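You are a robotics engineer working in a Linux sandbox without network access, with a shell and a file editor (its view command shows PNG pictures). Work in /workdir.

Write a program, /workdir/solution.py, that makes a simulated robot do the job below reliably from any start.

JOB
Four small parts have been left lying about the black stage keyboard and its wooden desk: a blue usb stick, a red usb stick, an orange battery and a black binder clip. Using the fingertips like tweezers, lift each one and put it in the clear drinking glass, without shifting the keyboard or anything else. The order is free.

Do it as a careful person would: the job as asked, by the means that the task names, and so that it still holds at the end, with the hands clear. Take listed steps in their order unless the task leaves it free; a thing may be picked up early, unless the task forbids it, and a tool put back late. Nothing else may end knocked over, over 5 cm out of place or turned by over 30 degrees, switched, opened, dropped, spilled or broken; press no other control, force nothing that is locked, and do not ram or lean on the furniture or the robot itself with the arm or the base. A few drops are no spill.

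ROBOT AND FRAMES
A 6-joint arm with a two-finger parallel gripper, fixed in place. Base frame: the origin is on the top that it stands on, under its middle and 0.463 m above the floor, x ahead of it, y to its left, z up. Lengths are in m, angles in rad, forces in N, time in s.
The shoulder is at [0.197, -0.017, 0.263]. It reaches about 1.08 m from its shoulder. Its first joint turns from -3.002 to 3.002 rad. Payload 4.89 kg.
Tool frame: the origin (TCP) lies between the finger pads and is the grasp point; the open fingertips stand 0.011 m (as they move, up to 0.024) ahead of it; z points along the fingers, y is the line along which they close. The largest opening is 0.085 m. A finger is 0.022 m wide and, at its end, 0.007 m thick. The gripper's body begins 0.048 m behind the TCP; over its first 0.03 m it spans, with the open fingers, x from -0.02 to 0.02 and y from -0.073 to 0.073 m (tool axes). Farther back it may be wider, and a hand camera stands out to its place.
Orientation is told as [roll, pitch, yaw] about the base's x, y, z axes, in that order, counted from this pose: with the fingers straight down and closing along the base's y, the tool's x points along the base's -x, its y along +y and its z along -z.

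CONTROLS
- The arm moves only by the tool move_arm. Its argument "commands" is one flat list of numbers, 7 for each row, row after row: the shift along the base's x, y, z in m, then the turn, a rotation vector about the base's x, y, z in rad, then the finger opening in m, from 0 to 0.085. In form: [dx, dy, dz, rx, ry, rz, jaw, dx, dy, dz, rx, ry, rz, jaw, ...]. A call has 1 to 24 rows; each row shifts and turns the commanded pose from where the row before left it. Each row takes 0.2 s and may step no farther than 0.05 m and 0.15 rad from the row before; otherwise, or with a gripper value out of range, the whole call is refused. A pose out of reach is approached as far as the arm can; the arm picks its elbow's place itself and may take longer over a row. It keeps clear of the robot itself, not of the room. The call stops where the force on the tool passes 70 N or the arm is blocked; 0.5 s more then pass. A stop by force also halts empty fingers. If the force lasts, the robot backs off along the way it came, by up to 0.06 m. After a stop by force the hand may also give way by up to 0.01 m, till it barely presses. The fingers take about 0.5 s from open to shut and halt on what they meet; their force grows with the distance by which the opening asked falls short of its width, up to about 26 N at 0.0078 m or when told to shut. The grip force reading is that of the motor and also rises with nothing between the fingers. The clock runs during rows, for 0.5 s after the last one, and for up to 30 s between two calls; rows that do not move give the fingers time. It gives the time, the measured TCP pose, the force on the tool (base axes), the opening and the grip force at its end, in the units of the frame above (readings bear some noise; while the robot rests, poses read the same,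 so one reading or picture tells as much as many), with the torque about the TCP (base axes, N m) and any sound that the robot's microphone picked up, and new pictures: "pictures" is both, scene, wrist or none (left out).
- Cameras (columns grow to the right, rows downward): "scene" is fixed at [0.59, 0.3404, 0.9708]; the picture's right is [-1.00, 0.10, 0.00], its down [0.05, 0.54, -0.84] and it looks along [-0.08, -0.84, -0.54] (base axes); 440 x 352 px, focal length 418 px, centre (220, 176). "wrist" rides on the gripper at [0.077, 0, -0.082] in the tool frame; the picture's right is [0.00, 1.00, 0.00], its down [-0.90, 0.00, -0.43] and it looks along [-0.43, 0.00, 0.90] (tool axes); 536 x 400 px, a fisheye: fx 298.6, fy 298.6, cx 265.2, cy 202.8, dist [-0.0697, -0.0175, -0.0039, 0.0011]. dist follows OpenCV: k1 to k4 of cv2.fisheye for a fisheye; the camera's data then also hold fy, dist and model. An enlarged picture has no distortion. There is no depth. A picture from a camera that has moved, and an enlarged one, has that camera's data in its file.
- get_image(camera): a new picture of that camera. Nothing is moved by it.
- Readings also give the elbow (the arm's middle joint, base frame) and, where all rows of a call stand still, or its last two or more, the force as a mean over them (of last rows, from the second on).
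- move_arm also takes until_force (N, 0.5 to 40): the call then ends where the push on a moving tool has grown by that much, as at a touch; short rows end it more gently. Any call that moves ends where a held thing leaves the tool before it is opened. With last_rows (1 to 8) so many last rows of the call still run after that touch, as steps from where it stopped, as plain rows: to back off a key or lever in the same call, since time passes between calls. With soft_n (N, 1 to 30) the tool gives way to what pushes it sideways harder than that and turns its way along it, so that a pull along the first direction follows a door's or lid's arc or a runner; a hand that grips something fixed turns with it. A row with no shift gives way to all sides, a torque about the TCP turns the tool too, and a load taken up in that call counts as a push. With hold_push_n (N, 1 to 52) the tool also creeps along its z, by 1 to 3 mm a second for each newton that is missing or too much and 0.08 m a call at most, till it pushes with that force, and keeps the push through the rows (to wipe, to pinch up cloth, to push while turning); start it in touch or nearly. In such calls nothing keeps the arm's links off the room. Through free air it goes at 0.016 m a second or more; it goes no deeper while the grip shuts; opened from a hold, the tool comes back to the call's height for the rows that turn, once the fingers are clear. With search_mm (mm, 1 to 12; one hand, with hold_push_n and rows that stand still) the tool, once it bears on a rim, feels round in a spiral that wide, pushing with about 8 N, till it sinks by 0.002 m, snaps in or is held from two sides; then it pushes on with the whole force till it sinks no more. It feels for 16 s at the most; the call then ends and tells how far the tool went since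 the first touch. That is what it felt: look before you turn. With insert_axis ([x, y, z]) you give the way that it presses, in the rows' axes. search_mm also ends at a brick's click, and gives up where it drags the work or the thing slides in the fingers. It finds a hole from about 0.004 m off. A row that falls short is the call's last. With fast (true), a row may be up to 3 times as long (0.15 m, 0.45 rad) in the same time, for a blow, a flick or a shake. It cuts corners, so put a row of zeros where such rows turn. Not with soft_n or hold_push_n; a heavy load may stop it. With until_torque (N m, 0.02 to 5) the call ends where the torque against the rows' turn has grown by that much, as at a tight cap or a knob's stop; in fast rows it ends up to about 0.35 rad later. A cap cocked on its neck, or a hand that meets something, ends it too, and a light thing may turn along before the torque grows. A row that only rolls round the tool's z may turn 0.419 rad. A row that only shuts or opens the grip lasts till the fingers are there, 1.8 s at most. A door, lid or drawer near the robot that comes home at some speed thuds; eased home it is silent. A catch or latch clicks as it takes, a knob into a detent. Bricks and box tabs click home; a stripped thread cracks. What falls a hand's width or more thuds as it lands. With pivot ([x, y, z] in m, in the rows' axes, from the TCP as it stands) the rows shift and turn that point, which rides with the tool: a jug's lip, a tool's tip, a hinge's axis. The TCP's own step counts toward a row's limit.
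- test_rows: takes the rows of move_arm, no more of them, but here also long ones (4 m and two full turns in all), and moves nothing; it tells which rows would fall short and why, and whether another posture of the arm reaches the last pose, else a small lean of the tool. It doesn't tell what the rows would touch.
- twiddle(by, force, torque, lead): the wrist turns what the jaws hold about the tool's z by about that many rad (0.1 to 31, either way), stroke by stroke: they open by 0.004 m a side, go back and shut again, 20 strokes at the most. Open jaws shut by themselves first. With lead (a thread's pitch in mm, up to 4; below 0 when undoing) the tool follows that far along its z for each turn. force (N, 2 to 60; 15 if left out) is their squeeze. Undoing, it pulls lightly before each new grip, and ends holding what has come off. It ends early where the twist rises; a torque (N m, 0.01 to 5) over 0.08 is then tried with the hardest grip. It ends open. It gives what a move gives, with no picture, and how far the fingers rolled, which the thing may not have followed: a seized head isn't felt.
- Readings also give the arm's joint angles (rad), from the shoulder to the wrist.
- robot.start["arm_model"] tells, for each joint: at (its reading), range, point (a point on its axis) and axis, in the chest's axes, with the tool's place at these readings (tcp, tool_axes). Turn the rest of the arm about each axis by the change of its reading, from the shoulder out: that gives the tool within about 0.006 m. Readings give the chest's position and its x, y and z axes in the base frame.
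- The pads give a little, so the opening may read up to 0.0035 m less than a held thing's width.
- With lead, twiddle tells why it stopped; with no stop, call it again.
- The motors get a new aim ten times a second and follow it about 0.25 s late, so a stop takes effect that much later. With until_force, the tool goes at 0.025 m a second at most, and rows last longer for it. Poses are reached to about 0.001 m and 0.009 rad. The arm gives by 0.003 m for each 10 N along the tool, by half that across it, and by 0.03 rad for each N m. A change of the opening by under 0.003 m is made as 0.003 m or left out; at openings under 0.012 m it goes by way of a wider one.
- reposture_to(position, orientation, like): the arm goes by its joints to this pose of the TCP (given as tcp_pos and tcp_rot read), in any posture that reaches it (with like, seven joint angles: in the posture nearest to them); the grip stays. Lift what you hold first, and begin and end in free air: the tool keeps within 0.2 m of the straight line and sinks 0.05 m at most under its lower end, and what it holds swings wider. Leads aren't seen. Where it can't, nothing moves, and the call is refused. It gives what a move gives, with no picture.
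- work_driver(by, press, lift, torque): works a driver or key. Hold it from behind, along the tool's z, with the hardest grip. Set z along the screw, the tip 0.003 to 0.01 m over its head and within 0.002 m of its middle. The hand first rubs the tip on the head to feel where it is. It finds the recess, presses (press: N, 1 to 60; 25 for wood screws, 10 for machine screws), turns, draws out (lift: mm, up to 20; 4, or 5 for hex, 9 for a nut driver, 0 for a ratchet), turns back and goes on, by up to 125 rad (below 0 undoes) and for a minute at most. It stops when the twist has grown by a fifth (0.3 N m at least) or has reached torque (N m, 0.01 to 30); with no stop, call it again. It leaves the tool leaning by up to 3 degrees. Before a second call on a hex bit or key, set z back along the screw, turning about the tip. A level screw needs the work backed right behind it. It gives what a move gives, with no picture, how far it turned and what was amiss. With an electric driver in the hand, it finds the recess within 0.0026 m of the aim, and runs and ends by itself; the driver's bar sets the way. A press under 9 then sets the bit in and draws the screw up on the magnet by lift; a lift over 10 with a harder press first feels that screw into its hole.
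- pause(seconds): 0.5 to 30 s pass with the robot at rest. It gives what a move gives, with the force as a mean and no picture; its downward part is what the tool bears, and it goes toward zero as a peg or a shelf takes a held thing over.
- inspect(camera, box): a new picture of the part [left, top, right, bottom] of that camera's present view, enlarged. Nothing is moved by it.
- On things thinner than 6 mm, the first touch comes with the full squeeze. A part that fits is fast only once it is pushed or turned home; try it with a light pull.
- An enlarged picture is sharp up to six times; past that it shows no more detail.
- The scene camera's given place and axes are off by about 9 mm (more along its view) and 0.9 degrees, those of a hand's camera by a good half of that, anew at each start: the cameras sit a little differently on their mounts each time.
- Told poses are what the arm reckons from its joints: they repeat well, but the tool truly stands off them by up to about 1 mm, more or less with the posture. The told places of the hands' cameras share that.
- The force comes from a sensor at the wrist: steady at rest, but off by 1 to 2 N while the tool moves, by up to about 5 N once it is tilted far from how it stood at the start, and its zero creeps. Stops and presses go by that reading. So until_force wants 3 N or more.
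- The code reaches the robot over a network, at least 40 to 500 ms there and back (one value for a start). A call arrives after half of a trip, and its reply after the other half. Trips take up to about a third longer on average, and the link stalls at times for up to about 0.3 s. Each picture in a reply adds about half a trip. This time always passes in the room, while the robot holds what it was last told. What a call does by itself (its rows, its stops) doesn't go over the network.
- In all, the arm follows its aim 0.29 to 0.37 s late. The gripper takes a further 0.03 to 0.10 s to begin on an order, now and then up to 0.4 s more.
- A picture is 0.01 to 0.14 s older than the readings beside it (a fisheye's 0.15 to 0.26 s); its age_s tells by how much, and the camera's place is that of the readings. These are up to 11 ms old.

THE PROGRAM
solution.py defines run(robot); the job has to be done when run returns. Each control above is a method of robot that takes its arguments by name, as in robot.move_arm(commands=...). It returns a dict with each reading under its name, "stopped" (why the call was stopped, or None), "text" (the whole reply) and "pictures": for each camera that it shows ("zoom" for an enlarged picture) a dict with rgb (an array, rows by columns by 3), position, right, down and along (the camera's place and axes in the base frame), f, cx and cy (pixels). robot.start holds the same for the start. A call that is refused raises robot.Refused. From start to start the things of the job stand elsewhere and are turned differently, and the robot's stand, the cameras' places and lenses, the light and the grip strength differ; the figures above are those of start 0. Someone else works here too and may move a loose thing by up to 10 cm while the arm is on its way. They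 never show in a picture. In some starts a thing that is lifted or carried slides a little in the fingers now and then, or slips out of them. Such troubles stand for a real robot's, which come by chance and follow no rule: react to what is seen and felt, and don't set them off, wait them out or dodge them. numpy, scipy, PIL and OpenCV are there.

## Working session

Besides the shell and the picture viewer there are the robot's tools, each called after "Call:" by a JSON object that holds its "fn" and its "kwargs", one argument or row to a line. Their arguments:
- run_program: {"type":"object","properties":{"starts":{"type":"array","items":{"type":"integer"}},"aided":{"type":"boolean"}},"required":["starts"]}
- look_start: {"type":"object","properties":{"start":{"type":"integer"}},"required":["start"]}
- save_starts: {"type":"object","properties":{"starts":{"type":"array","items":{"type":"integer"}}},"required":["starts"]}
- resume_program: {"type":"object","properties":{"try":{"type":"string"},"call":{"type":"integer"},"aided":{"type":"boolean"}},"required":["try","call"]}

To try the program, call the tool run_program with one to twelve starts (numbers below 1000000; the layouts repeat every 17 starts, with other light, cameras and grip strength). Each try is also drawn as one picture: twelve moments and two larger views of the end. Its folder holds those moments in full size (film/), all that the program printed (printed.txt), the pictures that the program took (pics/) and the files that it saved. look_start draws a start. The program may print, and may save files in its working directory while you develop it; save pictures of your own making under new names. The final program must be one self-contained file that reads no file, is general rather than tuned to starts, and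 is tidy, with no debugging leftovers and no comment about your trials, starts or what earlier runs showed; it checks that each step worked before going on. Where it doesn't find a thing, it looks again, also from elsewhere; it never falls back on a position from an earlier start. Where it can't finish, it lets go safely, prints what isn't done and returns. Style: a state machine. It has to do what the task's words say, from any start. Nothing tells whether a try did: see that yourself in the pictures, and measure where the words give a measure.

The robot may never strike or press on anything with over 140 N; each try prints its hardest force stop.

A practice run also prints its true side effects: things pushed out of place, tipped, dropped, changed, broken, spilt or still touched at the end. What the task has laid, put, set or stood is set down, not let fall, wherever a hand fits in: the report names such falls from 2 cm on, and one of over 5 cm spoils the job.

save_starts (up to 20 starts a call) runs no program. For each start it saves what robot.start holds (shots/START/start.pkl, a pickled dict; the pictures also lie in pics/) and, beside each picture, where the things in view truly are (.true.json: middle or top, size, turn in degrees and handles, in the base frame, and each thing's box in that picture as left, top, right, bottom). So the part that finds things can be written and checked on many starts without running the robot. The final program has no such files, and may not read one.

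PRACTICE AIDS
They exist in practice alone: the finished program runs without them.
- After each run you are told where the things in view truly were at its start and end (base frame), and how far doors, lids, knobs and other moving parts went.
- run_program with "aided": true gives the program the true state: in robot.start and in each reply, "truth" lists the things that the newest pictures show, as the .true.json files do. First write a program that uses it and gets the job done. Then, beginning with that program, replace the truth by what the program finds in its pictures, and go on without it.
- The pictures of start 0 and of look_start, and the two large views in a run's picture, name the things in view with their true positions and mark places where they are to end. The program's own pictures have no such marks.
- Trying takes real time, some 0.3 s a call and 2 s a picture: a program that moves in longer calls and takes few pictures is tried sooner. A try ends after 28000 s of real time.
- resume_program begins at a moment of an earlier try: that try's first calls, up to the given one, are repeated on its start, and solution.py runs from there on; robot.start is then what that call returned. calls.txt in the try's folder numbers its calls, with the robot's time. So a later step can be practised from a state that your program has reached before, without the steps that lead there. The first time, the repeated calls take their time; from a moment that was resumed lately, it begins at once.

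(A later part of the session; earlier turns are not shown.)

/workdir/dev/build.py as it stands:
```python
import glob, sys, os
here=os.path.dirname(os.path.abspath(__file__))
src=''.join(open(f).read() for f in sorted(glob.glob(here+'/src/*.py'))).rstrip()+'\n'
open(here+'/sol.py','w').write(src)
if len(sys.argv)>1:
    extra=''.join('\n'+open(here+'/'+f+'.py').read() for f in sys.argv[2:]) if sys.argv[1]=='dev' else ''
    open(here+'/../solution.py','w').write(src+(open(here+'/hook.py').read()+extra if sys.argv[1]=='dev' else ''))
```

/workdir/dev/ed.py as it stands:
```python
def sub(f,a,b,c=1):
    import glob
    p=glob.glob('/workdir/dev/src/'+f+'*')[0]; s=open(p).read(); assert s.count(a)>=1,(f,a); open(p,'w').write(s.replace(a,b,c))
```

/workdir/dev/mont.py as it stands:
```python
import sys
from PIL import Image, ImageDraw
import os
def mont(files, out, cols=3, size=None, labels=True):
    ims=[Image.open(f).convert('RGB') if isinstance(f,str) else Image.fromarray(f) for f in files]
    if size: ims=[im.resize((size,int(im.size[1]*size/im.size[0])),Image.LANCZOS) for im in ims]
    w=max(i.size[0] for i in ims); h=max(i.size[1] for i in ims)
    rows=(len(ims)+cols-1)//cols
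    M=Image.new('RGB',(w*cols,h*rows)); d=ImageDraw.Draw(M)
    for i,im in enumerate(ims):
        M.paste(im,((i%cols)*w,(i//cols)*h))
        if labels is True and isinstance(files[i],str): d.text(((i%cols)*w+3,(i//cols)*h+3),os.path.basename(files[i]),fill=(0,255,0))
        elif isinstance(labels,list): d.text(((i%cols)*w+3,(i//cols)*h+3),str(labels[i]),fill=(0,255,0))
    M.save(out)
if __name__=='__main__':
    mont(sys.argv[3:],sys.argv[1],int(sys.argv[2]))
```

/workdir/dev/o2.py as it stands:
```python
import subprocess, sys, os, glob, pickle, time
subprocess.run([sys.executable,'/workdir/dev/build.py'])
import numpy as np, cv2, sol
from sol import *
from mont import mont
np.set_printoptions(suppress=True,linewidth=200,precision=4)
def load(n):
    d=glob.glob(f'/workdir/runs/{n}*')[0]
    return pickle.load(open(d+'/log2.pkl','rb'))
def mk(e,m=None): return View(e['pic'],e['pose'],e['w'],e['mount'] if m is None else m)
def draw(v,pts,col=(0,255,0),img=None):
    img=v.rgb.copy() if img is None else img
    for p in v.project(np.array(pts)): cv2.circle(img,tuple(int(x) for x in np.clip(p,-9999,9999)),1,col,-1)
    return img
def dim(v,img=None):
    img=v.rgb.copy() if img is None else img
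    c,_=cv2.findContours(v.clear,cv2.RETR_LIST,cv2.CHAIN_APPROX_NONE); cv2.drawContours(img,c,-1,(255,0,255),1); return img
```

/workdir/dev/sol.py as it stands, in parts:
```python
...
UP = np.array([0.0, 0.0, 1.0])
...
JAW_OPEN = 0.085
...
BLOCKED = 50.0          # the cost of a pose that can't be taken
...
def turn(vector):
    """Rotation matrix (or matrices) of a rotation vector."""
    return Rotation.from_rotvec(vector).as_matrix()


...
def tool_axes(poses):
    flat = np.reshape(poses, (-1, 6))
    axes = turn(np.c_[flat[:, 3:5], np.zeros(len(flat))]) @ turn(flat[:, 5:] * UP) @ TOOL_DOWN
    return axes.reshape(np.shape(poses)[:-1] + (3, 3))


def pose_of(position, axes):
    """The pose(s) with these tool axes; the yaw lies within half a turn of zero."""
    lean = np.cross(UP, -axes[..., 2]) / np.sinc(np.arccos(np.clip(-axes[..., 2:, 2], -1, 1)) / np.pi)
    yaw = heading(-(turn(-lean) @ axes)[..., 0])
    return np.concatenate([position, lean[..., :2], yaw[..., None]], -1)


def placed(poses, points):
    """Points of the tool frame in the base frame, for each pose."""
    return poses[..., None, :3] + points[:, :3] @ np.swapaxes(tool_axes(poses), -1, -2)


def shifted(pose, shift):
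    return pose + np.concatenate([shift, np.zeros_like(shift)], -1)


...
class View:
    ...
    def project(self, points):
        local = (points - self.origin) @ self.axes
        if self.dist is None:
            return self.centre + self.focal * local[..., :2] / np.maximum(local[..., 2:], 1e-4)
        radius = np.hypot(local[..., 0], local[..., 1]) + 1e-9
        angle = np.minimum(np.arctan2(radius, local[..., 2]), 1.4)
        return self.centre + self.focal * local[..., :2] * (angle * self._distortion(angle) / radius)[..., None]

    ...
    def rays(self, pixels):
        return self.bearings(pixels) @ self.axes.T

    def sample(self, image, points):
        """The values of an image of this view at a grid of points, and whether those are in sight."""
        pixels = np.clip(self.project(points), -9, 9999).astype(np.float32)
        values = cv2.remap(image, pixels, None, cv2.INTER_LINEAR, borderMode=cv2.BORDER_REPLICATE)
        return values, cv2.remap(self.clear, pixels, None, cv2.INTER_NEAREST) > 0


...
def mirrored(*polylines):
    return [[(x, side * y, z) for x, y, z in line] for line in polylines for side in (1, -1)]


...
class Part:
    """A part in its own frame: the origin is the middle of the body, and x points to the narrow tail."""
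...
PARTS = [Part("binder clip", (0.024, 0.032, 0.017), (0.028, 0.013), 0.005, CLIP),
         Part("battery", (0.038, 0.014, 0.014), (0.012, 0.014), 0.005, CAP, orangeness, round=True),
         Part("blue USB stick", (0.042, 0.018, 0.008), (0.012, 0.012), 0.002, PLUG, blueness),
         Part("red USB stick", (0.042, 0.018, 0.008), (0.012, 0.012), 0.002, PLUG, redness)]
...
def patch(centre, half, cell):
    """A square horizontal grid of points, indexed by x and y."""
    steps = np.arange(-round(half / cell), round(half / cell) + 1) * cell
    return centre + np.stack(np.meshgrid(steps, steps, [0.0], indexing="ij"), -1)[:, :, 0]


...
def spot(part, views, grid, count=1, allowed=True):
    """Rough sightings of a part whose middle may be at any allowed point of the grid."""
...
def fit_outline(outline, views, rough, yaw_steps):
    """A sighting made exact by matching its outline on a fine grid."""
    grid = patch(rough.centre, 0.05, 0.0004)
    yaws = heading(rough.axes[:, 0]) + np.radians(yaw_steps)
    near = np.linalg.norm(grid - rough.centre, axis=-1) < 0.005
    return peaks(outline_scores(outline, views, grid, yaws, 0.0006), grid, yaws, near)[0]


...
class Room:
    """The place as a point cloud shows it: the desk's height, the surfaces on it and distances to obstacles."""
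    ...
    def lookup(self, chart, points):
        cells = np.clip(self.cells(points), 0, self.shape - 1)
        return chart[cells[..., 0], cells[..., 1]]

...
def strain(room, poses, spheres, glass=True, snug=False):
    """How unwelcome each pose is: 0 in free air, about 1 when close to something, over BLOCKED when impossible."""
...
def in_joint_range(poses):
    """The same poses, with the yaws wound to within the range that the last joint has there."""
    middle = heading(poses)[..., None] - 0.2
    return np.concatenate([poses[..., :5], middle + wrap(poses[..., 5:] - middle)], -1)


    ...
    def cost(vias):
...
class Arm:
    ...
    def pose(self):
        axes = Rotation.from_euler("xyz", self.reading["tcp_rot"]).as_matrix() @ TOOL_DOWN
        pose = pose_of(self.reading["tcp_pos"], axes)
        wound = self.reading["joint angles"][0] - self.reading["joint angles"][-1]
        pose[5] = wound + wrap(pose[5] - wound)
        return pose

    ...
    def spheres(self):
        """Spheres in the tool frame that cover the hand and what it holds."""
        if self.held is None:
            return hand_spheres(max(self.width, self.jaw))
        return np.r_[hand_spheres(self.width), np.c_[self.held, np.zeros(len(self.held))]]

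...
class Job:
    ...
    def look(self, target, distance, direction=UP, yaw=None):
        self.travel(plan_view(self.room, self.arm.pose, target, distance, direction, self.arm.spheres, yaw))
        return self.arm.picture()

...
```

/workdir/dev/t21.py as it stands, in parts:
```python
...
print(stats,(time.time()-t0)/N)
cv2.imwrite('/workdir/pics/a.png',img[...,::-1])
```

```bash
cd /workdir/dev && python story.py 022; for s in 35 36 39; do echo == $s; grep -E "truth|measure|EXC|INJECT|grip 0.0 " ../runs/022_start$s/trace.txt | sed -E "s/\('drinking ', //; s/ r[0-9]+\]/]/" | cut -c1-170 | awk '!/no free way/ || n++<1' | tail -32; done
```

```text
022_start35 
   BIN: P(0.32,-0.50,0.33 l0.0) drop s1 s1 P(0.39,-0.49,0.33 l0.1) drop s1 s1 P(0.41,-0.48,0.32 l0.1 w52/66) setdown P(0.40,-0.53,0.33 l0.0) drop s1 s1 P(0.43,-0.51,0.33 l0.0 w32/71) <fingers didnt close on  as t c146> P(0.43,-0.51,0.33 l0.4 w32/46) drop s1 s1 P(0.38,-0.48,0.33 l0.0) drop s1 s2 P(0.38,-0.41,0.33 l0.3 w32/56) <fingers didnt close on  as t c209> P(0.39,-0.41,0.35 l0.6 w00/00) DRAG <wasnt felt under fingertips c230> P(0.40,-0.40,0.33 l0.3 w52/66) <fingers didnt close on  as t c245> <isnt where it was thought to c254> s1 s9 <isnt where it was thought to c290> s2 <no free way for hand c293> s1 <no free way for hand c293> s1 <no free way for hand c293> s1 <no free way for hand c293> <no free way for hand c293> <no free way for hand c293> <no free way for hand c293> <no free way for hand c293> <no free way for hand c293> <no free way for hand c293> <no free way for hand c293> <no free way for hand c293> <no free way for hand c293> <no free way for hand c293> <no free way for hand c293> <no free way for hand c293> <no free way for hand c293> <no free way for hand c293> <no free way for hand c293> <no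 free way for hand c293> <no free way for hand c293> <no free way for hand c293> <no free way for hand c293> <no free way for hand c293>
022_start36 
   BIN: P(0.35,-0.46,0.33 l0.0) drop s1 s1 P(0.37,-0.48,0.33 l0.0) drop s1 s1 <no room for hand at c89> <no room for hand at c89> s1 <isnt where it was thought to c98> <no room for hand at c98> s9 OK
022_start37 
   BIN: P(0.28,-0.56,0.33 l0.0) drop s1 s1 P(0.40,-0.51,0.33 l0.1) drop s1 OK
022_start39 
   BIN: P(0.33,-0.62,0.33 l0.0) drop s1 s1 P(0.31,-0.61,0.33 l0.0) drop s1 s1 P(0.41,-0.57,0.33 l0.0) drop s1 s1 P(0.42,-0.54,0.33 l0.0) drop s1 s1 P(0.48,-0.56,0.33 l0.0) drop s1 s1 P(0.39,-0.47,0.33 l0.1) drop s1 s1 P(0.51,-0.62,0.33 l0.3) drop s1 s2 <isnt where it was thought to c211> s8 s1 <isnt where it was thought to c247> <isnt where it was thought to c253> s3 <isnt where it was thought to c271> s1 <isnt where it was thought to c281> s5 s4 <isnt where it was thought to c314> s6
== 35
[392.3 c161]    grip 0.0 -> 0.0324 F 32.4 [-0.1, 0.0, 1.4]
[395.7 c164]    INJECT drop at [0.419, -0.502, 0.4327]
[401.8 c164]    EXC Setback('the binder clip slipped out of the fingers')
[401.8 c164]    truth [[0.455, -0.429, 0.345], -51.0, 0), ('binder cl', [0.373, -0.478, 0.31], 104.0, 0)]
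[420.2 c176]    measure [76, 78] ([ 0.3853 -0.4746  0.3104] [   0.     0.  -165.7] 0.69) 1.5s
[425.9 c177]    truth [[0.455, -0.429, 0.345], -51.0, 0), ('binder cl', [0.373, -0.478, 0.31], 104.0, 0)]
[440.5 c183]    grip 0.0 -> 0.032 F 33.2 [0.8, 0.5, 1.7]
[443.7 c186]    INJECT drop at [0.4456, -0.4454, 0.43]
[449.6 c186]    EXC Setback('the binder clip slipped out of the fingers')
[449.6 c186]    truth [[0.455, -0.429, 0.345], -51.0, 0), ('binder cl', [0.384, -0.41, 0.3], -158.0, 157)]
[474.9 c201]    measure [88, 90] ([ 0.3859 -0.4192  0.3104] [  0.    0.  112.6] 0.54) 1.7s
[480.9 c202]    truth [[0.455, -0.429, 0.345], -51.0, 0), ('binder cl', [0.384, -0.41, 0.3], -158.0, 157)]
[495.9 c208]    grip 0.0 -> 0.0191 F 32.9 [-6.2, 3.0, 16.1]
[499.9 c209]    EXC Setback("the fingers didn't close on the binder clip as they should")
[517.2 c218]    measure [94, 96] ([ 0.3983 -0.4128  0.3104] [ 0.  0. 84.] 0.68) 1.4s
[528.6 c224]    measure [98, 100] ([ 0.3983 -0.4128  0.3104] [ 0.   0.  85.5] 0.68) 1.1s
[534.5 c225]    truth [[0.456, -0.429, 0.345], -50.0, 0), ('binder cl', [0.401, -0.403, 0.303], 172.0, 162)]
[548.3 c230]    EXC Setback("the binder clip wasn't felt under the fingertips")
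[560.1 c237]    measure [104, 106] ([ 0.3979 -0.414   0.3104] [ 0.  0. 85.] 0.66) 1.2s
[566.1 c238]    truth [[0.456, -0.429, 0.345], -50.0, 0), ('binder cl', [0.401, -0.403, 0.303], 172.0, 162)]
[580.7 c244]    grip 0.0 -> 0.0152 F 32.4 [-2.9, 4.9, 13.5]
[584.1 c245]    EXC Setback("the fingers didn't close on the binder clip as they should")
[602.2 c254]    measure [110, 112] None 1.4s
[602.2 c254]    EXC Setback("the binder clip isn't where it was thought to be")
[602.2 c254]    truth [[0.456, -0.429, 0.345], -50.0, 0), ('binder cl', [0.276, -0.441, -0.455], -179.0, 0)]
[675.6 c290]    measure [134, 136] None 1.1s
[675.6 c290]    EXC Setback("the binder clip isn't where it was thought to be")
[682.7 c293]    truth [[0.456, -0.429, 0.345], -50.0, 0), ('binder cl', [0.276, -0.441, -0.455], -179.0, 0)]
[682.7 c293]    EXC Setback('no free way for the hand')
[682.7 c293]    truth [[0.456, -0.429, 0.345], -50.0, 0), ('binder cl', [0.276, -0.441, -0.455], -179.0, 0)]
[682.7 c293]    truth [[0.456, -0.429, 0.345], -50.0, 0), ('binder cl', [0.276, -0.441, -0.455], -179.0, 0)]
[682.7 c293]    truth [[0.456, -0.429, 0.345], -50.0, 0), ('binder cl', [0.276, -0.441, -0.455], -179.0, 0)]
== 36
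[116.2 c51]    measure [22, 24] ([ 0.3579 -0.4581  0.3103] [   0.     0.  -132.3] 0.76) 1.5s
[120.5 c52]    truth [[0.528, -0.385, 0.345], 15.0, 0), ('binder cl', [0.349, -0.469, 0.31], 137.0, 0)]
[131.9 c58]    grip 0.0 -> 0.0319 F 28.3 [0.0, -0.5, 2.9]
[134.8 c61]    INJECT drop at [0.4098, -0.4805, 0.4266]
[139.4 c61]    EXC Setback('the binder clip slipped out of the fingers')
[139.4 c61]    truth [[0.528, -0.385, 0.345], 15.0, 0), ('binder cl', [0.362, -0.487, 0.31], 141.0, 0)]
[153.5 c73]    measure [32, 34] ([ 0.3708 -0.4762  0.3103] [   0.     0.  -129.3] 0.76) 2.2s
[157.6 c74]    truth [[0.528, -0.385, 0.345], 15.0, 0), ('binder cl', [0.362, -0.487, 0.31], 141.0, 0)]
[169.0 c80]    grip 0.0 -> 0.0319 F 28.8 [0.4, -0.1, 0.7]
[171.8 c83]    INJECT drop at [0.5288, -0.3859, 0.4322]
[178.5 c83]    EXC Setback('the binder clip slipped out of the fingers')
[178.5 c83]    truth [[0.528, -0.385, 0.345], 15.0, 0), ('binder cl', [0.545, -0.379, 0.335], 40.0, 97)]
[185.6 c89]    EXC Setback('no room for the hand at the binder clip')
[185.6 c89]    EXC Setback('no room for the hand at the binder clip')
[210.4 c98]    measure [44, 46] None 1.6s
[210.4 c98]    EXC Setback("the binder clip isn't where it was thought to be")
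[210.4 c98]    EXC Setback('no room for the hand at the binder clip')
[255.0 c122]    truth [[0.528, -0.385, 0.345], 15.0, 0), ('binder cl', [0.545, -0.379, 0.335], 40.0, 97)]
== 39
[296.5 c142]    truth [[0.489, -0.473, 0.345], -143.0, 0), ('binder cl', [0.475, -0.552, 0.31], 33.0, 0)]
[308.6 c148]    grip 0.0 -> 0.0318 F 32.0 [0.4, 0.3, 0.7]
[311.4 c151]    INJECT drop at [0.4775, -0.5042, 0.4276]
[316.6 c151]    EXC Setback('the binder clip slipped out of the fingers')
[316.6 c151]    truth [[0.489, -0.473, 0.345], -143.0, 0), ('binder cl', [0.386, -0.471, 0.306], 47.0, 9)]
[334.3 c163]    measure [72, 74] ([ 0.3953 -0.4793  0.3112] [  0.   0. 137.] 0.48) 1.7s
[339.0 c164]    truth [[0.489, -0.473, 0.345], -143.0, 0), ('binder cl', [0.386, -0.471, 0.306], 47.0, 9)]
[351.1 c170]    grip 0.0 -> 0.0318 F 32.1 [0.4, 0.2, 0.5]
[354.0 c173]    INJECT drop at [0.4691, -0.4994, 0.4312]
[359.9 c173]    EXC Setback('the binder clip slipped out of the fingers')
[359.9 c173]    truth [[0.489, -0.473, 0.345], -143.0, 0), ('binder cl', [0.522, -0.622, 0.304], 48.0, 166)]
[374.8 c185]    measure [82, 84] ([ 0.5115 -0.6143  0.3112] [  0.    0.  -41.5] 0.69) 1.7s
[379.9 c186]    truth [[0.489, -0.473, 0.345], -143.0, 0), ('binder cl', [0.522, -0.622, 0.304], 48.0, 166)]
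[392.0 c192]    grip 0.0 -> 0.0318 F 31.7 [0.3, -0.3, 1.2]
[394.9 c195]    INJECT drop at [0.4558, -0.5386, 0.4358]
[400.3 c195]    EXC Setback('the binder clip slipped out of the fingers')
[400.3 c195]    truth [[0.489, -0.473, 0.345], -143.0, 0), ('binder cl', [0.526, -0.582, 0.327], 71.0, 97)]
[425.3 c211]    measure [94, 96] None 1.6s
[425.3 c211]    EXC Setback("the binder clip isn't where it was thought to be")
[471.2 c233]    truth [[0.489, -0.473, 0.345], -143.0, 0), ('binder cl', [0.526, -0.582, 0.327], 71.0, 97)]
[498.8 c247]    measure [116, 118] None 1.2s
[498.8 c247]    EXC Setback("the binder clip isn't where it was thought to be")
[507.5 c253]    measure [120, 122] None 1.1s
[507.5 c253]    EXC Setback("the binder clip isn't where it was thought to be")
[542.6 c271]    measure [130, 132] None 1.2s
[542.6 c271]    EXC Setback("the binder clip isn't where it was thought to be")
[563.3 c281]    measure [136, 138] None 1.2s
[563.3 c281]    EXC Setback("the binder clip isn't where it was thought to be")
[587.0 c293]    truth [[0.489, -0.473, 0.345], -143.0, 0), ('binder cl', [0.526, -0.582, 0.327], 71.0, 97)]
[626.8 c314]    measure [158, 160] None 1.1s
[626.8 c314]    EXC Setback("the binder clip isn't where it was thought to be")
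[664.8 c330]    truth [[0.516, -0.467, 0.345], -162.0, 0), ('binder cl', [0.526, -0.582, 0.327], 71.0, 97)]
```

```bash
cd /workdir/dev && grep -E "c(28[0-9]|29[0-3]) " ../runs/022_start35/trace.txt | cut -c1-200 | head -40 | grep -v "spot"; echo; grep -E "c(29[3-9]|3[0-3][0-9]) " ../runs/022_start39/trace.txt | grep -vE "spot|truth" | cut -c1-170
```

```text
[657.1 c280 r794]    find_rim [129] None 0.3s
[657.1 c281 r797] == search binder clip [ 0.4933 -0.5238  0.442   0.0062 -0.4991 -3.3124] w 0.0846
[657.1 c281 r797]    plan_view  [ 0.3976 -0.6712  0.4982  0.      0.     -3.2541] 0.0s
[663.5 c283 r802]    find_rim [131] None 0.3s
[663.5 c284 r805] == aim binder clip [ 0.3968 -0.6718  0.4989 -0.0052 -0.0014 -3.2572] w 0.0846
[663.5 c284 r806]    plan_grasp  pinch [ 0.4295 -0.6637  0.3287 -0.0177 -0.1209 -1.7165] aside [-0.0102 -0.0693  0.    ] w 0.032 open 0.071 cost 1.4 pull None 0.6s
[671.6 c286 r811]    find_rim [133] None 0.2s
[675.6 c289 r816]    find_rim [135] None 0.3s
[675.6 c290 r819]    measure [134, 136] None 1.1s
[675.6 c290 r819]    EXC Setback("the binder clip isn't where it was thought to be")
[675.6 c290 r819] == recover binder clip [ 0.4163 -0.6618  0.4315 -0.0188 -0.1236 -1.7139] w 0.0846
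[675.6 c290 r819] == choose binder clip [ 0.4163 -0.6618  0.4315 -0.0188 -0.1236 -1.7139] w 0.0846
[675.6 c290 r819] == search binder clip [ 0.4163 -0.6618  0.4315 -0.0188 -0.1236 -1.7139] w 0.0846
[675.6 c290 r819]    plan_view  [ 0.4642 -0.707   0.4732 -0.     -0.25   -3.1692] 0.0s
[682.7 c292 r823]    find_rim [137] [ 0.4555 -0.4304  0.3869] 0.2s
[682.7 c293 r826] == search binder clip [ 0.4639 -0.708   0.4736  0.0031 -0.2532 -3.1718] w 0.0846
[682.7 c293 r826]    truth [('drinking ', [0.456, -0.429, 0.345], -50.0, 0), ('binder cl', [0.276, -0.441, -0.455], -179.0, 0)]
[682.7 c293 r826] == review binder clip [ 0.4639 -0.708   0.4736  0.0031 -0.2532 -3.1718] w 0.0846
[682.7 c293 r826]    plan_view  [ 0.4013 -0.4862  0.4355  0.1768 -0.1768 -2.3321] 0.0s
[682.7 c293 r826]    EXC Setback('no free way for the hand')
[682.7 c293 r826] == recover binder clip [ 0.4639 -0.708   0.4736  0.0031 -0.2532 -3.1718] w 0.0846
[682.7 c293 r826] == choose binder clip [ 0.4639 -0.708   0.4736  0.0031 -0.2532 -3.1718] w 0.0846
[682.7 c293 r826] == search binder clip [ 0.4639 -0.708   0.4736  0.0031 -0.2532 -3.1718] w 0.0846
[682.7 c293 r826]    truth [('drinking ', [0.456, -0.429, 0.345], -50.0, 0), ('binder cl', [0.276, -0.441, -0.455], -179.0, 0)]
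[682.7 c293 r826] == review binder clip [ 0.4639 -0.708   0.4736  0.0031 -0.2532 -3.1718] w 0.0846
[682.7 c293 r826]    plan_view  [ 0.4013 -0.4862  0.4355  0.1768 -0.1768 -2.3321] 0.0s
[682.7 c293 r826]    EXC Setback('no free way for the hand')
[682.7 c293 r826] == recover binder clip [ 0.4639 -0.708   0.4736  0.0031 -0.2532 -3.1718] w 0.0846
[682.7 c293 r826] == choose binder clip [ 0.4639 -0.708   0.4736  0.0031 -0.2532 -3.1718] w 0.0846
[682.7 c293 r826] == search binder clip [ 0.4639 -0.708   0.4736  0.0031 -0.2532 -3.1718] w 0.0846
[682.7 c293 r826]    truth [('drinking ', [0.456, -0.429, 0.345], -50.0, 0), ('binder cl', [0.276, -0.441, -0.455], -179.0, 0)]
[682.7 c293 r826] == review binder clip [ 0.4639 -0.708   0.4736  0.0031 -0.2532 -3.1718] w 0.0846
[682.7 c293 r826]    plan_view  [ 0.4013 -0.4862  0.4355  0.1768 -0.1768 -2.3321] 0.0s
[682.7 c293 r827]    EXC Setback('no free way for the hand')
[682.7 c293 r827] == recover binder clip [ 0.4639 -0.708   0.4736  0.0031 -0.2532 -3.1718] w 0.0846
[682.7 c293 r827] == choose binder clip [ 0.4639 -0.708   0.4736  0.0031 -0.2532 -3.1718] w 0.0846

[587.0 c293 r766] == search binder clip [ 0.3049 -0.7381  0.4199  0.0009 -0.7478 -3.9841] w 0.0851
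[587.0 c293 r766] == review binder clip [ 0.3049 -0.7381  0.4199  0.0009 -0.7478 -3.9841] w 0.0851
[587.0 c293 r766]    plan_view  [ 0.4038 -0.5359  0.4144  0.3536 -0.3536 -2.6894] 0.0s
[594.0 c295 r773]    find_rim [147] [ 0.4899 -0.472   0.3877] 0.4s
[594.0 c296 r775] == search binder clip [ 0.4038 -0.5356  0.4138  0.3521 -0.3539 -2.689 ] w 0.0851
[594.0 c296 r775]    plan_view  [ 0.462  -0.4884  0.4893 -0.5     0.     -1.414 ] 0.0s
[600.7 c298 r781]    find_rim [149] [ 0.4888 -0.4735  0.3877] 0.3s
[600.7 c299 r783] == search binder clip [ 0.4617 -0.4891  0.4896 -0.4966  0.0021 -1.419 ] w 0.0851
[600.7 c299 r783]    plan_view  [ 0.5087 -0.379   0.4885 -0.5     0.     -1.2608] 0.0s
[605.1 c301 r787]    find_rim [151] None 0.3s
[605.1 c302 r789] == search binder clip [ 0.5085 -0.3789  0.4884 -0.5029  0.0006 -1.2624] w 0.0851
[605.1 c302 r790]    plan_view  [ 0.5219 -0.4648  0.4531 -0.75    0.     -2.7186] 0.0s
[611.7 c304 r795]    find_rim [153] None 0.3s
[611.7 c305 r798] == search binder clip [ 0.5219 -0.4643  0.4518 -0.7487 -0.001  -2.7176] w 0.0851
[611.7 c305 r798]    plan_view  [ 0.3619 -0.5266  0.4883 -0.5     0.     -1.2313] 0.0s
[618.5 c307 r806]    find_rim [155] [ 0.4879 -0.4727  0.3877] 0.2s
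[618.5 c308 r809] == aim binder clip [ 0.3619 -0.5275  0.4881 -0.4999  0.0005 -1.2321] w 0.0851
[618.5 c308 r809]    plan_grasp  pinch [ 0.3215 -0.5319  0.3268  0.     -0.     -0.8083] aside [ 0.0484 -0.0506  0.    ] w 0.032 open 0.046 cost 0.0 pull None 0.0s
[623.9 c310 r813]    find_rim [157] None 0.2s
[626.8 c313 r816]    find_rim [159] None 0.2s
[626.8 c314 r819]    measure [158, 160] None 1.1s
[626.8 c314 r819]    EXC Setback("the binder clip isn't where it was thought to be")
[626.8 c314 r819] == recover binder clip [ 0.3214 -0.5312  0.4294 -0.0014 -0.0014 -0.805 ] w 0.0619
[626.8 c314 r819] == choose binder clip [ 0.3214 -0.5312  0.4294 -0.0014 -0.0014 -0.805 ] w 0.0619
[626.8 c314 r819] == search binder clip [ 0.3214 -0.5312  0.4294 -0.0014 -0.0014 -0.805 ] w 0.0619
[626.8 c314 r819]    plan_view  [ 0.4695 -0.4962  0.4115 -0.75    0.      1.2422] 0.0s
[634.3 c316 r824]    find_rim [161] [ 0.4891 -0.4722  0.3877] 0.2s
[634.3 c317 r826] == search binder clip [ 0.4708 -0.4959  0.411  -0.7492 -0.0001  1.2406] w 0.0851
[634.3 c317 r826]    plan_view  [ 0.5109 -0.4426  0.4705 -0.3536 -0.3536 -2.2386] 0.0s
[644.8 c320 r834]    find_rim [163] [ 0.5161 -0.466   0.3877] 0.3s
[644.8 c321 r836] == search binder clip [ 0.5093 -0.4422  0.471  -0.3576 -0.35   -2.2395] w 0.0851
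[644.8 c321 r836]    plan_view  [ 0.4748 -0.6692  0.481  -0.3536 -0.3536 -2.1216] 0.0s
[644.8 c321 r837]    plan_route  [ 0.465  -0.5384  0.4771 -0.4149 -0.3635 -2.1513] [ 0.4621 -0.6182  0.4824 -0.3739 -0.3829 -2.1277] 0.2s
[650.3 c323 r841]    find_rim [165] None 0.3s
[650.3 c324 r844] == search binder clip [ 0.4745 -0.6686  0.4803 -0.3491 -0.355  -2.1201] w 0.0851
[650.3 c324 r844]    plan_view  [ 0.5529 -0.4784  0.4275 -0.5303 -0.5303 -2.9453] 0.0s
[650.3 c324 r844]    plan_route  [ 0.4691 -0.6201  0.4753 -0.4641 -0.3797 -2.1895] [ 0.504  -0.5103  0.4421 -0.607  -0.5301 -2.918 ] 0.2s
[656.7 c326 r850]    find_rim [167] [ 0.5149 -0.4689  0.3877] 0.3s
[656.7 c327 r853] == search binder clip [ 0.5536 -0.4783  0.4282 -0.5286 -0.5312 -2.9443] w 0.0851
[656.7 c327 r853]    plan_view  [ 0.4696 -0.7187  0.4884 -0.5     0.     -1.238 ] 0.0s
[656.7 c327 r853]    plan_route  [ 0.495  -0.5177  0.4414 -0.6838 -0.4363 -3.0702] [ 0.4766 -0.6577  0.4752 -0.5745 -0.1222 -1.6331] 0.2s
[664.8 c329 r859]    find_rim [169] None 0.3s
[664.8 c330 r861] == search binder clip [ 0.4698 -0.7186  0.4884 -0.4967 -0.0021 -1.2383] w 0.0851
[664.8 c330 r861] == review binder clip [ 0.4698 -0.7186  0.4884 -0.4967 -0.0021 -1.2383] w 0.0851
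[664.8 c330 r861]    plan_view  [ 0.4953 -0.4502  0.4563 -0.1768  0.1768 -3.0011] 0.0s
[664.8 c330 r862]    plan_route  [ 0.4373 -0.6463  0.4917 -0.4535  0.1049 -1.43  ] [ 0.4527 -0.5262  0.4735 -0.308   0.0938 -2.5989] 0.2s
[672.2 c332 r867]    find_rim [171] [ 0.5164 -0.4674  0.3877] 0.3s
[672.2 c333 r869] == choose binder clip [ 0.4954 -0.451   0.456  -0.1767  0.1822 -3.0034] w 0.0851
[672.2 c333 r869] == finish  [ 0.4954 -0.451   0.456  -0.1767  0.1822 -3.0034] w 0.0851
[679.4 c334 r873] end [-3.8075 -0.6093  5.944  -2.5153  4.1243  1.504 ] 0.30271982813073955
```

```bash
cd /workdir/dev && cat > t36.py <<'E'
from o2 import *
L=load(sys.argv[1])['log']; p=np.array(eval(sys.argv[2])); c0,c1=int(sys.argv[3]),int(sys.argv[4]); ims=[]
for n,e in enumerate(L):
    if c0<=e['call']<=c1 and e['pic'].get('dist') is None:
        v=mk(e); g=p+np.array([[[0,0,0]]]); q=v.project(p); d=np.linalg.norm(p-v.origin); r=int(0.05*v.focal[0]/d)
        if (q>10).all() and (q<v.size-10).all():
            im=cv2.getRectSubPix(v.rgb,(2*r,2*r),tuple(map(float,q))); im=cv2.resize(im,(300,300),interpolation=cv2.INTER_CUBIC)
            cv2.putText(im,f"{n} d{d:.2f} c{e['call']}",(5,15),0,.5,(0,255,0),1); ims.append(im)
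ims=ims[:12]
while len(ims)%4: ims.append(ims[0]*0)
cv2.imwrite('/workdir/pics/a.png',np.vstack([np.hstack(ims[i:i+4]) for i in range(0,len(ims),4)])[...,::-1])
E
python t36.py 022_start39 "[0.526,-0.582,0.315]" 196 334; cp ../pics/a.png ../pics/b.png; python t36.py 022_start35 "[0.39,-0.41,0.31]" 187 246
```

```text
(no output)
```

View /workdir/pics/b.png

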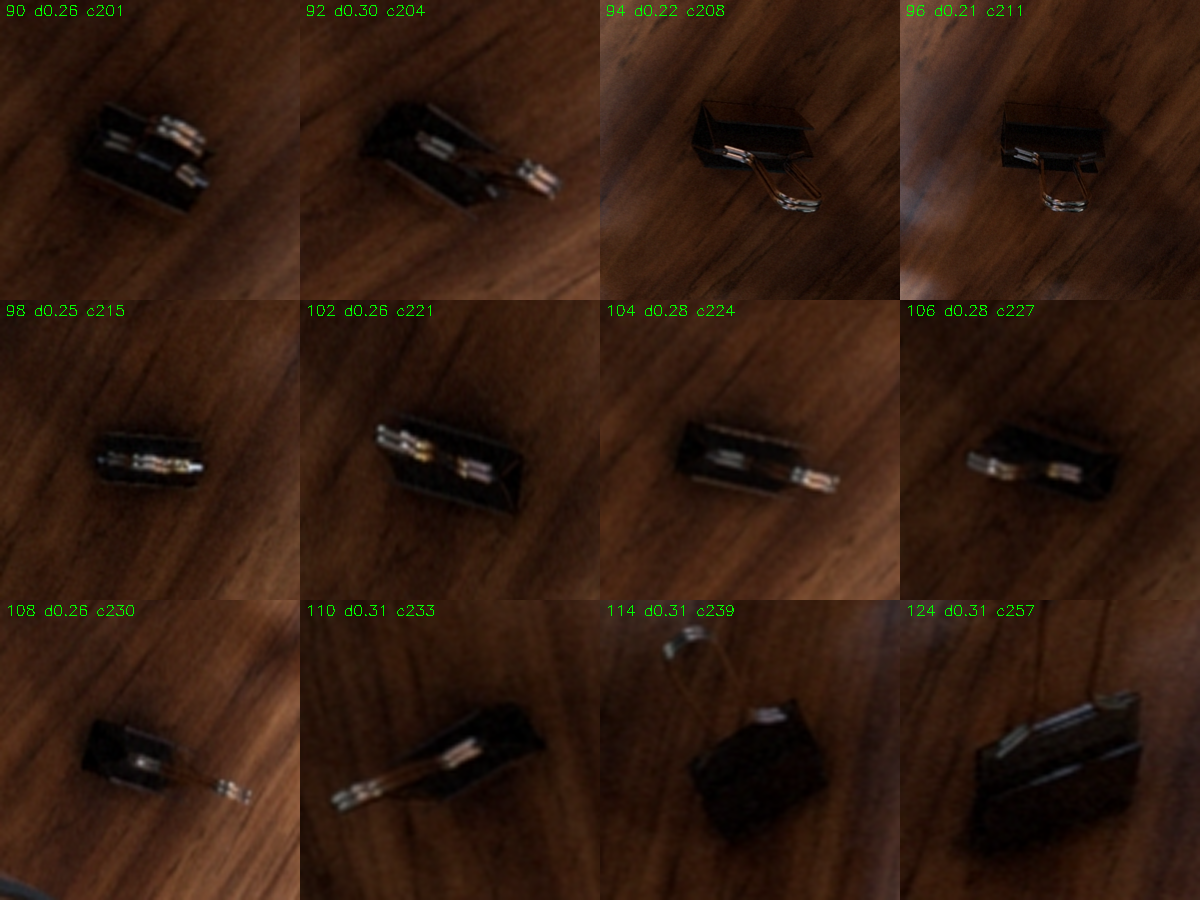

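View /workdir/pics/a.png

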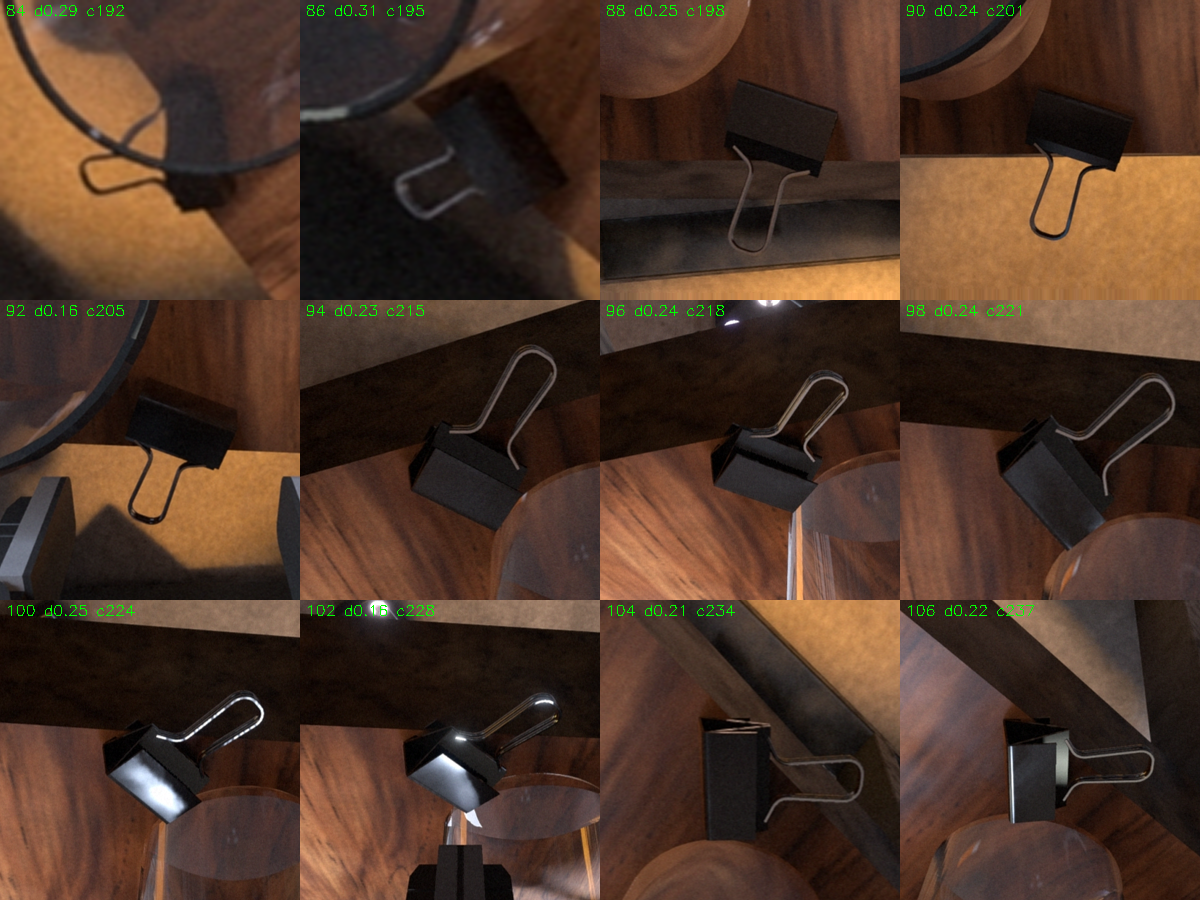

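```bash
cd /workdir/dev && python - <<'E'
from ed import sub
sub('d','''def wrist_links(poses, axes):''','''def underside(poses, spheres):
    """The height of the lowest point of the spheres, for each pose."""
    return poses[..., 2] + (tool_axes(poses)[..., 2, :] @ spheres[:, :3].T - spheres[:, 3]).min(-1)


def wrist_links(poses, axes):''')
sub('d',"        lowest = poses[..., 2] - drop\n","        lowest = underside(poses, spheres)\n")
sub('d',"""    drop = spheres[:, 2].max()
    floor = min(room.travel_height, start[2] - drop, goal[2] - drop)
""","""    floor = min(room.travel_height, underside(start, spheres), underside(goal, spheres))
""")
sub('d',"""    if strain(room, cost(vias[None])[1], spheres - [0, 0, 0, 0.003], glass=False).max() > BLOCKED:
""","""    route = cost(vias[None])[1]
    route = route[np.linalg.norm((route - start) / [1, 1, 1, 10, 10, 10], axis=-1) > 0.01]
    if len(route) and strain(room, route, spheres - [0, 0, 0, 0.003], glass=False).max() > BLOCKED:
""")
sub('d',"BLOCKED * (poses[:, 2] - spheres[:, 2].max() < room.travel_height)","BLOCKED * (underside(poses, spheres) < room.travel_height)")
sub('d',"lift = room.travel_height + 0.005 - placed(inside, spheres)[:, 2].min()","lift = room.travel_height + 0.003 - underside(inside, spheres)")
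sub('e',"""        self.arm.jaw = JAW_OPEN
        view = self.look(target, 0.27, direction)""","""        view = self.look(target, 0.27, direction)""")
sub('e',"""        reach = (spheres[:, 3] - spheres[:, :3] @ axes[2]).max()
        turned = turn(np.outer(np.arange(6) * np.pi / 3, UP)) @ axes
        lows = in_joint_range(shifted(pose_of(np.zeros((6, 3)), turned), points[:, None] + reach * UP))
""","""        turned = pose_of(np.zeros((6, 3)), turn(np.outer(np.arange(6) * np.pi / 3, UP)) @ axes)
        lows = in_joint_range(shifted(turned, points[:, None] - underside(turned[0], spheres) * UP))
""")
E
cat > t37.py <<'E'
from o2 import *
D=load('022_start39'); L=D['log']; ims=[]
c=np.array([0.526,-0.582,D['desk']]); yaw=np.radians(float(sys.argv[1]))
u,v=np.meshgrid(np.arange(-.025,.025,.00025),np.arange(-.025,.025,.00025))
for n in (94,96,98):
    V=mk(L[n]); print((V.origin-c).round(3))
    for h in (0.0,0.008,0.016,0.023,0.036,0.051):
        g=c+np.stack([u,v,0*u+h],-1)@turn(yaw*UP).T
        im=V.sample(V.rgb,g)[0]; im=(255*(im/255.)**0.5).astype(np.uint8)
        for k in range(0,200,40): cv2.line(im,(k+20,0),(k+20,4),(0,255,0)); cv2.line(im,(0,k+20),(4,k+20),(0,255,0))
        cv2.drawMarker(im,(100,100),(0,255,0),0,6); cv2.putText(im,f"{n} h{h}",(8,18),0,.45,(0,255,0),1); ims.append(im)
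cv2.imwrite('/workdir/pics/a.png',np.vstack([np.hstack(ims[i:i+6]) for i in range(0,len(ims),6)])[...,::-1])
E
python t37.py 161
```

```text
[-0.109 -0.06   0.195]
[-0.097 -0.001  0.194]
[ 0.001 -0.001  0.264]
```

View /workdir/pics/a.png

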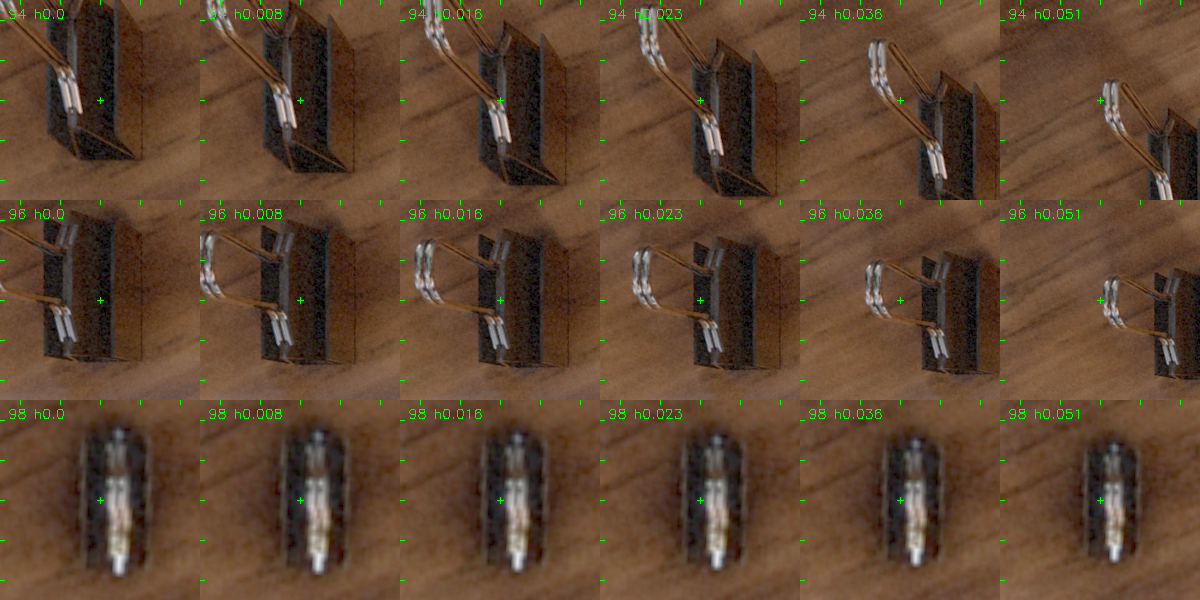

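```bash
cd /workdir/dev && cat > t38.py <<'E'
from o2 import *
ST=mirrored([(-0.003,0,.0075),(-0.003,.016,.0075),(.013,.016,.0075),(.013,0,.0075)],[(.005,.006,.0145),(.005,.014,.0145)],[(.005,0,.0425),(.005,.005,.0425)])
S=Part("s",(0.024, 0.032, 0.017), (0.028, 0.013), 0.005, ST)
for run in sys.argv[1:]:
    D=load(run); L=D['log']; room=Room(D['cloud']); desk=D['desk']; print(run); prev=None
    for n,e in enumerate(L):
        if e['pic'].get('dist') is not None or 'clip' not in e['tag']: continue
        v=mk(e); tag=e['tag'].split()[0]; ray=v.rays(v.size/2); c=v.origin+ray*(desk+0.0085-v.origin[2])/ray[2]
        tr=[t for t in (e['truth'] or []) if 'clip' in t['name']]; tr=np.array(tr[0]['centre']) if tr else np.zeros(3)
        vs=[v]; half,cell=0.18,0.001
        if tag=='aim':
            if prev is None or prev[0]!=n-2: prev=(n,v); continue
            vs=[prev[1],v]; prev=None; half,cell=0.07,0.0008
        if tag in('review','confirm'): c=v.origin+ray*(desk+0.0195-v.origin[2])/ray[2]; half,cell=0.06,0.0008
        g=patch(c,half,cell); al=room.lookup(room.work,g)&(room.lookup(room.heights,g)<desk+0.03) if tag=='search' else np.linalg.norm(g-c,axis=-1)<(0.036 if half==0.06 else 1)
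        out=[]
        for P in (PARTS[0],S):
            s=spot(P,vs,g,1,al)[0]; x=fit_outline(P.outline,vs,s,np.arange(-4,4.1,.5)).score if tag=='aim' else 0
            out.append(f"{s.score:.2f}{'/%.2f'%x if x else ''}{'*' if np.linalg.norm((s.centre-tr)[:2])<0.025 else ' '}")
        print(f'{n}{tag[:2]}:',*out,end=' | ',flush=True)
    print()
E
timeout 570 python t38.py 022_start39 022_start36
```

```text
022_start39
24ai: 0.70/0.77* 0.53/0.58* | 26ap: 0.65* 0.58* | 28re: 0.34  0.44  | 30se: 0.54* 0.51  | 34ai: 0.69/0.76* 0.54/0.58* | 36ap: 0.59* 0.56* | 38re: 0.40  0.49  | 40se: 0.66* 0.51* | 44ai: 0.64/0.66* 0.48/0.47* | 46ap: 0.47* 0.43* | 48re: 0.18  0.22  | 50se: 0.62* 0.45* | 54ai: 0.58/0.61* 0.39/0.39* | 56ap: 0.41* 0.33* | 58re: 0.21  0.22  | 60se: 0.52* 0.54  | 64ai: 0.61/0.66* 0.47/0.50* | 66ap: 0.52* 0.47* | 68re: 0.19  0.21  | 70se: 0.49* 0.42  | 74ai: 0.51/0.48* 0.41/0.38* | 76ap: 0.40* 0.50* | 78re: 0.19  0.29  | 80se: 0.64* 0.45* | 84ai: 0.67/0.69* 0.51/0.52* | 86ap: 0.65* 0.54* | 88re: 0.20  0.30  | 90se: 0.30  0.48  | 92se: 0.33* 0.53  | 96ai: 0.31/0.29* 0.46/0.48* | 98se: 0.28  0.40  | 100se: 0.31  0.50  | 102se: 0.32* 0.50  | 104se: 0.36* 0.49* | 106se: 0.31  0.47  | 108se: 0.27* 0.36* | 110se: 0.30  0.53  | 112re: 0.27  0.29  | 114se: 0.36  0.45  | 118ai: 0.19/0.17  0.29/0.28  | 122ai: 0.23/0.21  0.36/0.40  | 124se: 0.31* 0.45  | 126se: 0.32* 0.41  | 128se: 0.38  0.52  | 132ai: 0.26/0.26  0.33/0.29  | 134se: 0.36  0.49  | 138ai: 0.23/0.19  0.39/0.33  | 140se: 0.30* 0.47  | 142se: 0.29* 0.52  | 144se: 0.29* 0.38* | 146se: 0.30  0.51  | 148re: 0.23  0.38  | 150se: 0.28  0.47  | 152se: 0.30  0.44  | 154se: 0.25* 0.38* | 156se: 0.35  0.41  | 160ai: 0.25/0.21  0.35/0.29  | 162se: 0.32* 0.47  | 164se: 0.27  0.37  | 166se: 0.32* 0.49* | 168se: 0.27*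 0.36* | 170se: 0.30  0.49  | 172re: 0.25  0.44  | 
022_start36
24ai: 0.71/0.76* 0.52/0.57* | 26ap: 0.61* 0.46* | 28re: 0.29  0.41  | 30se: 0.61* 0.44  | 34ai: 0.70/0.76* 0.53/0.57* | 36ap: 0.59* 0.47* | 38re: 0.44* 0.68* | 40se: 0.43* 0.71* | 42se: 0.43* 0.66* | 46ai: 0.24/0.20  0.29/0.24  | 48se: 0.28  0.45  | 50se: 0.38* 0.55* | 52se: 0.31  0.44  | 54se: 0.31* 0.53* | 56se: 0.32  0.51  | 58se: 0.31  0.51  | 60se: 0.32  0.60  | 62se: 0.31  0.55  | 64re: 0.44* 0.69* | 
```

```bash
cd /workdir/dev && python - <<'E'
s=open('t38.py').read()
s=s.replace("S=Part(","ST+=mirrored([(-0.003,.016,.0075),(.013,.016,.0075)],[(-0.003,.016,.0),(.013,.016,.0)],[(.005,0,.0425),(.005,.005,.0425)])\nS=Part(")
s=s.replace("for P in (PARTS[0],S):","for P in (S,):").replace("not in e['tag']: continue","not in e['tag'] or n<int(os.environ.get('N',0)): continue")
open('t38b.py','w').write(s)
E
N=84 timeout 570 python t38b.py 022_start39;  N=28 timeout 570 python t38b.py 022_start36
```

```text
022_start39
86ap: 0.50* | 88re: 0.24  | 90se: 0.35  | 92se: 0.34  | 96ai: 0.34/0.37* | 98se: 0.37  | 100se: 0.40  | 102se: 0.36  | 104se: 0.36* | 106se: 0.36  | 108se: 0.28  | 110se: 0.38  | 112re: 0.23  | 114se: 0.36* | 118ai: 0.21/0.20  | 122ai: 0.26/0.26  | 124se: 0.40* | 126se: 0.37* | 128se: 0.39  | 132ai: 0.29/0.25  | 134se: 0.38  | 138ai: 0.28/0.26  | 140se: 0.32* | 142se: 0.35  | 144se: 0.28  | 146se: 0.38  | 148re: 0.23  | 150se: 0.30  | 152se: 0.33  | 154se: 0.33  | 156se: 0.34  | 160ai: 0.29/0.25  | 162se: 0.36  | 164se: 0.32  | 166se: 0.38  | 168se: 0.29  | 170se: 0.36  | 172re: 0.26  | 
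022_start36
28re: 0.30  | 30se: 0.45* | 34ai: 0.55/0.57* | 36ap: 0.49* | 38re: 0.59* | 40se: 0.63* | 42se: 0.61* | 46ai: 0.33/0.30* | 48se: 0.37  | 50se: 0.52  | 52se: 0.44  | 54se: 0.46* | 56se: 0.44  | 58se: 0.41  | 60se: 0.50  | 62se: 0.40  | 64re: 0.62* | 
```

```bash
cd /workdir/dev && cat > t39.py <<'E'
from o2 import *
def darkness(red,green,blue):
    return np.clip(1-red/np.percentile(red,40),0,1)*np.clip(2-2.5*(red-blue)/(red+10),0,1)
def darkness(red,green,blue):
    return np.clip(1-(red-blue+0.3*red)/np.percentile(red-blue+0.3*red,60),0,1)
def darkness(red,green,blue):
    return 1-np.log(red+8)/5.6
S=Part("s",(0.032, 0.018, 0.017), (0.028, 0.013), 0.005, None,darkness)
ims=[]
for run in sys.argv[1:]:
    D=load(run); L=D['log']; room=Room(D['cloud']); desk=D['desk']; print(run); prev=None
    for n,e in enumerate(L):
        if e['pic'].get('dist') is not None or 'clip' not in e['tag']: continue
        v=mk(e); tag=e['tag'].split()[0]; ray=v.rays(v.size/2); c=v.origin+ray*(desk+0.0085-v.origin[2])/ray[2]
        tr=[t for t in (e['truth'] or []) if 'clip' in t['name']]; tr=np.array(tr[0]['centre']) if tr else np.zeros(3)
        if tag not in ('search','aim') or n<int(os.environ.get('N',0)): continue
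        g=patch(c,0.18,0.002); al=room.lookup(room.work,g)&(room.lookup(room.heights,g)<desk+0.03)
        ss=spot(S,[v],g,2,al)
        print(f'{n}{tag[:2]}:',*[f"{5.6*s.score:.2f}{'*' if np.linalg.norm((s.centre-tr)[:2])<0.025 else ' '}" for s in ss],end=' | ',flush=True)
    print()
E
N=84 timeout 570 python t39.py 022_start39;  N=28 timeout 570 python t39.py 022_start36; N=100 python t39.py 022_start35
```

```text
022_start39
84ai: 0.16  0.16* | 90se: 0.69* 0.36  | 92se: 0.69* 0.40  | 94ai: 0.58  0.55* | 96ai: 0.62* 0.15  | 98se: 0.72  0.37  | 100se: 0.50  0.35* | 102se: 0.53  0.52* | 104se: 0.69* 0.32  | 106se: 0.58* 0.40  | 108se: 0.76* 0.37  | 110se: 0.49  0.45  | 114se: 0.46* 0.38  | 116ai: 0.23  0.22  | 118ai: 0.48  0.18  | 120ai: 0.30  0.24  | 122ai: 0.40  0.26  | 124se: 0.41* 0.28  | 126se: 0.67* 0.66  | 128se: 0.80  0.35  | 130ai: 0.37  0.17  | 132ai: 0.51  0.13  | 134se: 0.60  0.60  | 136ai: 0.58  0.32  | 138ai: 0.25  0.14  | 140se: 0.61  0.59* | 142se: 0.58* 0.50  | 144se: 0.77* 0.37  | 146se: 0.48  0.47  | 150se: 0.58* 0.29  | 152se: 0.55  0.48  | 154se: 0.83* 0.57  | 156se: 0.50  0.42  | 158ai: 0.25  0.25  | 160ai: 0.23  0.20  | 162se: 0.79  0.61* | 164se: 0.53* 0.43  | 166se: 0.59* 0.56  | 168se: 0.74* 0.31  | 170se: 0.59  0.43  | 
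022_start36
30se: 0.27  0.24  | 32ai: 0.26  0.19* | 34ai: 0.28  0.25  | 40se: 0.80* 0.27  | 42se: 0.87* 0.32  | 44ai: 0.87* 0.18  | 46ai: 0.30* 0.20  | 48se: 0.33  0.25  | 50se: 0.84* 0.23  | 52se: 0.65* 0.47  | 54se: 0.63* 0.25  | 56se: 0.24  0.23  | 58se: 0.42  0.39  | 60se: 0.45  0.44  | 62se: 0.39  0.33  | 
022_start35
100ai: 0.27* 0.15  | 104ai: 0.43* 0.24  | 106ai: 0.49  0.35  | 110ai: 0.25  0.22  | 112ai: 0.57  0.26  | 116se: 0.42  0.20  | 118se: 0.34  0.28  | 120se: 0.33  0.31  | 122se: 0.50  0.44  | 124se: 0.62  0.49  | 126se: 0.75  0.35  | 128se: 0.40  0.39  | 130se: 0.51  0.47  | 132se: 0.46  0.43  | 134ai: 0.66  0.56  | 136ai: 0.70  0.26  | 138se: 0.39  0.32  | 
```

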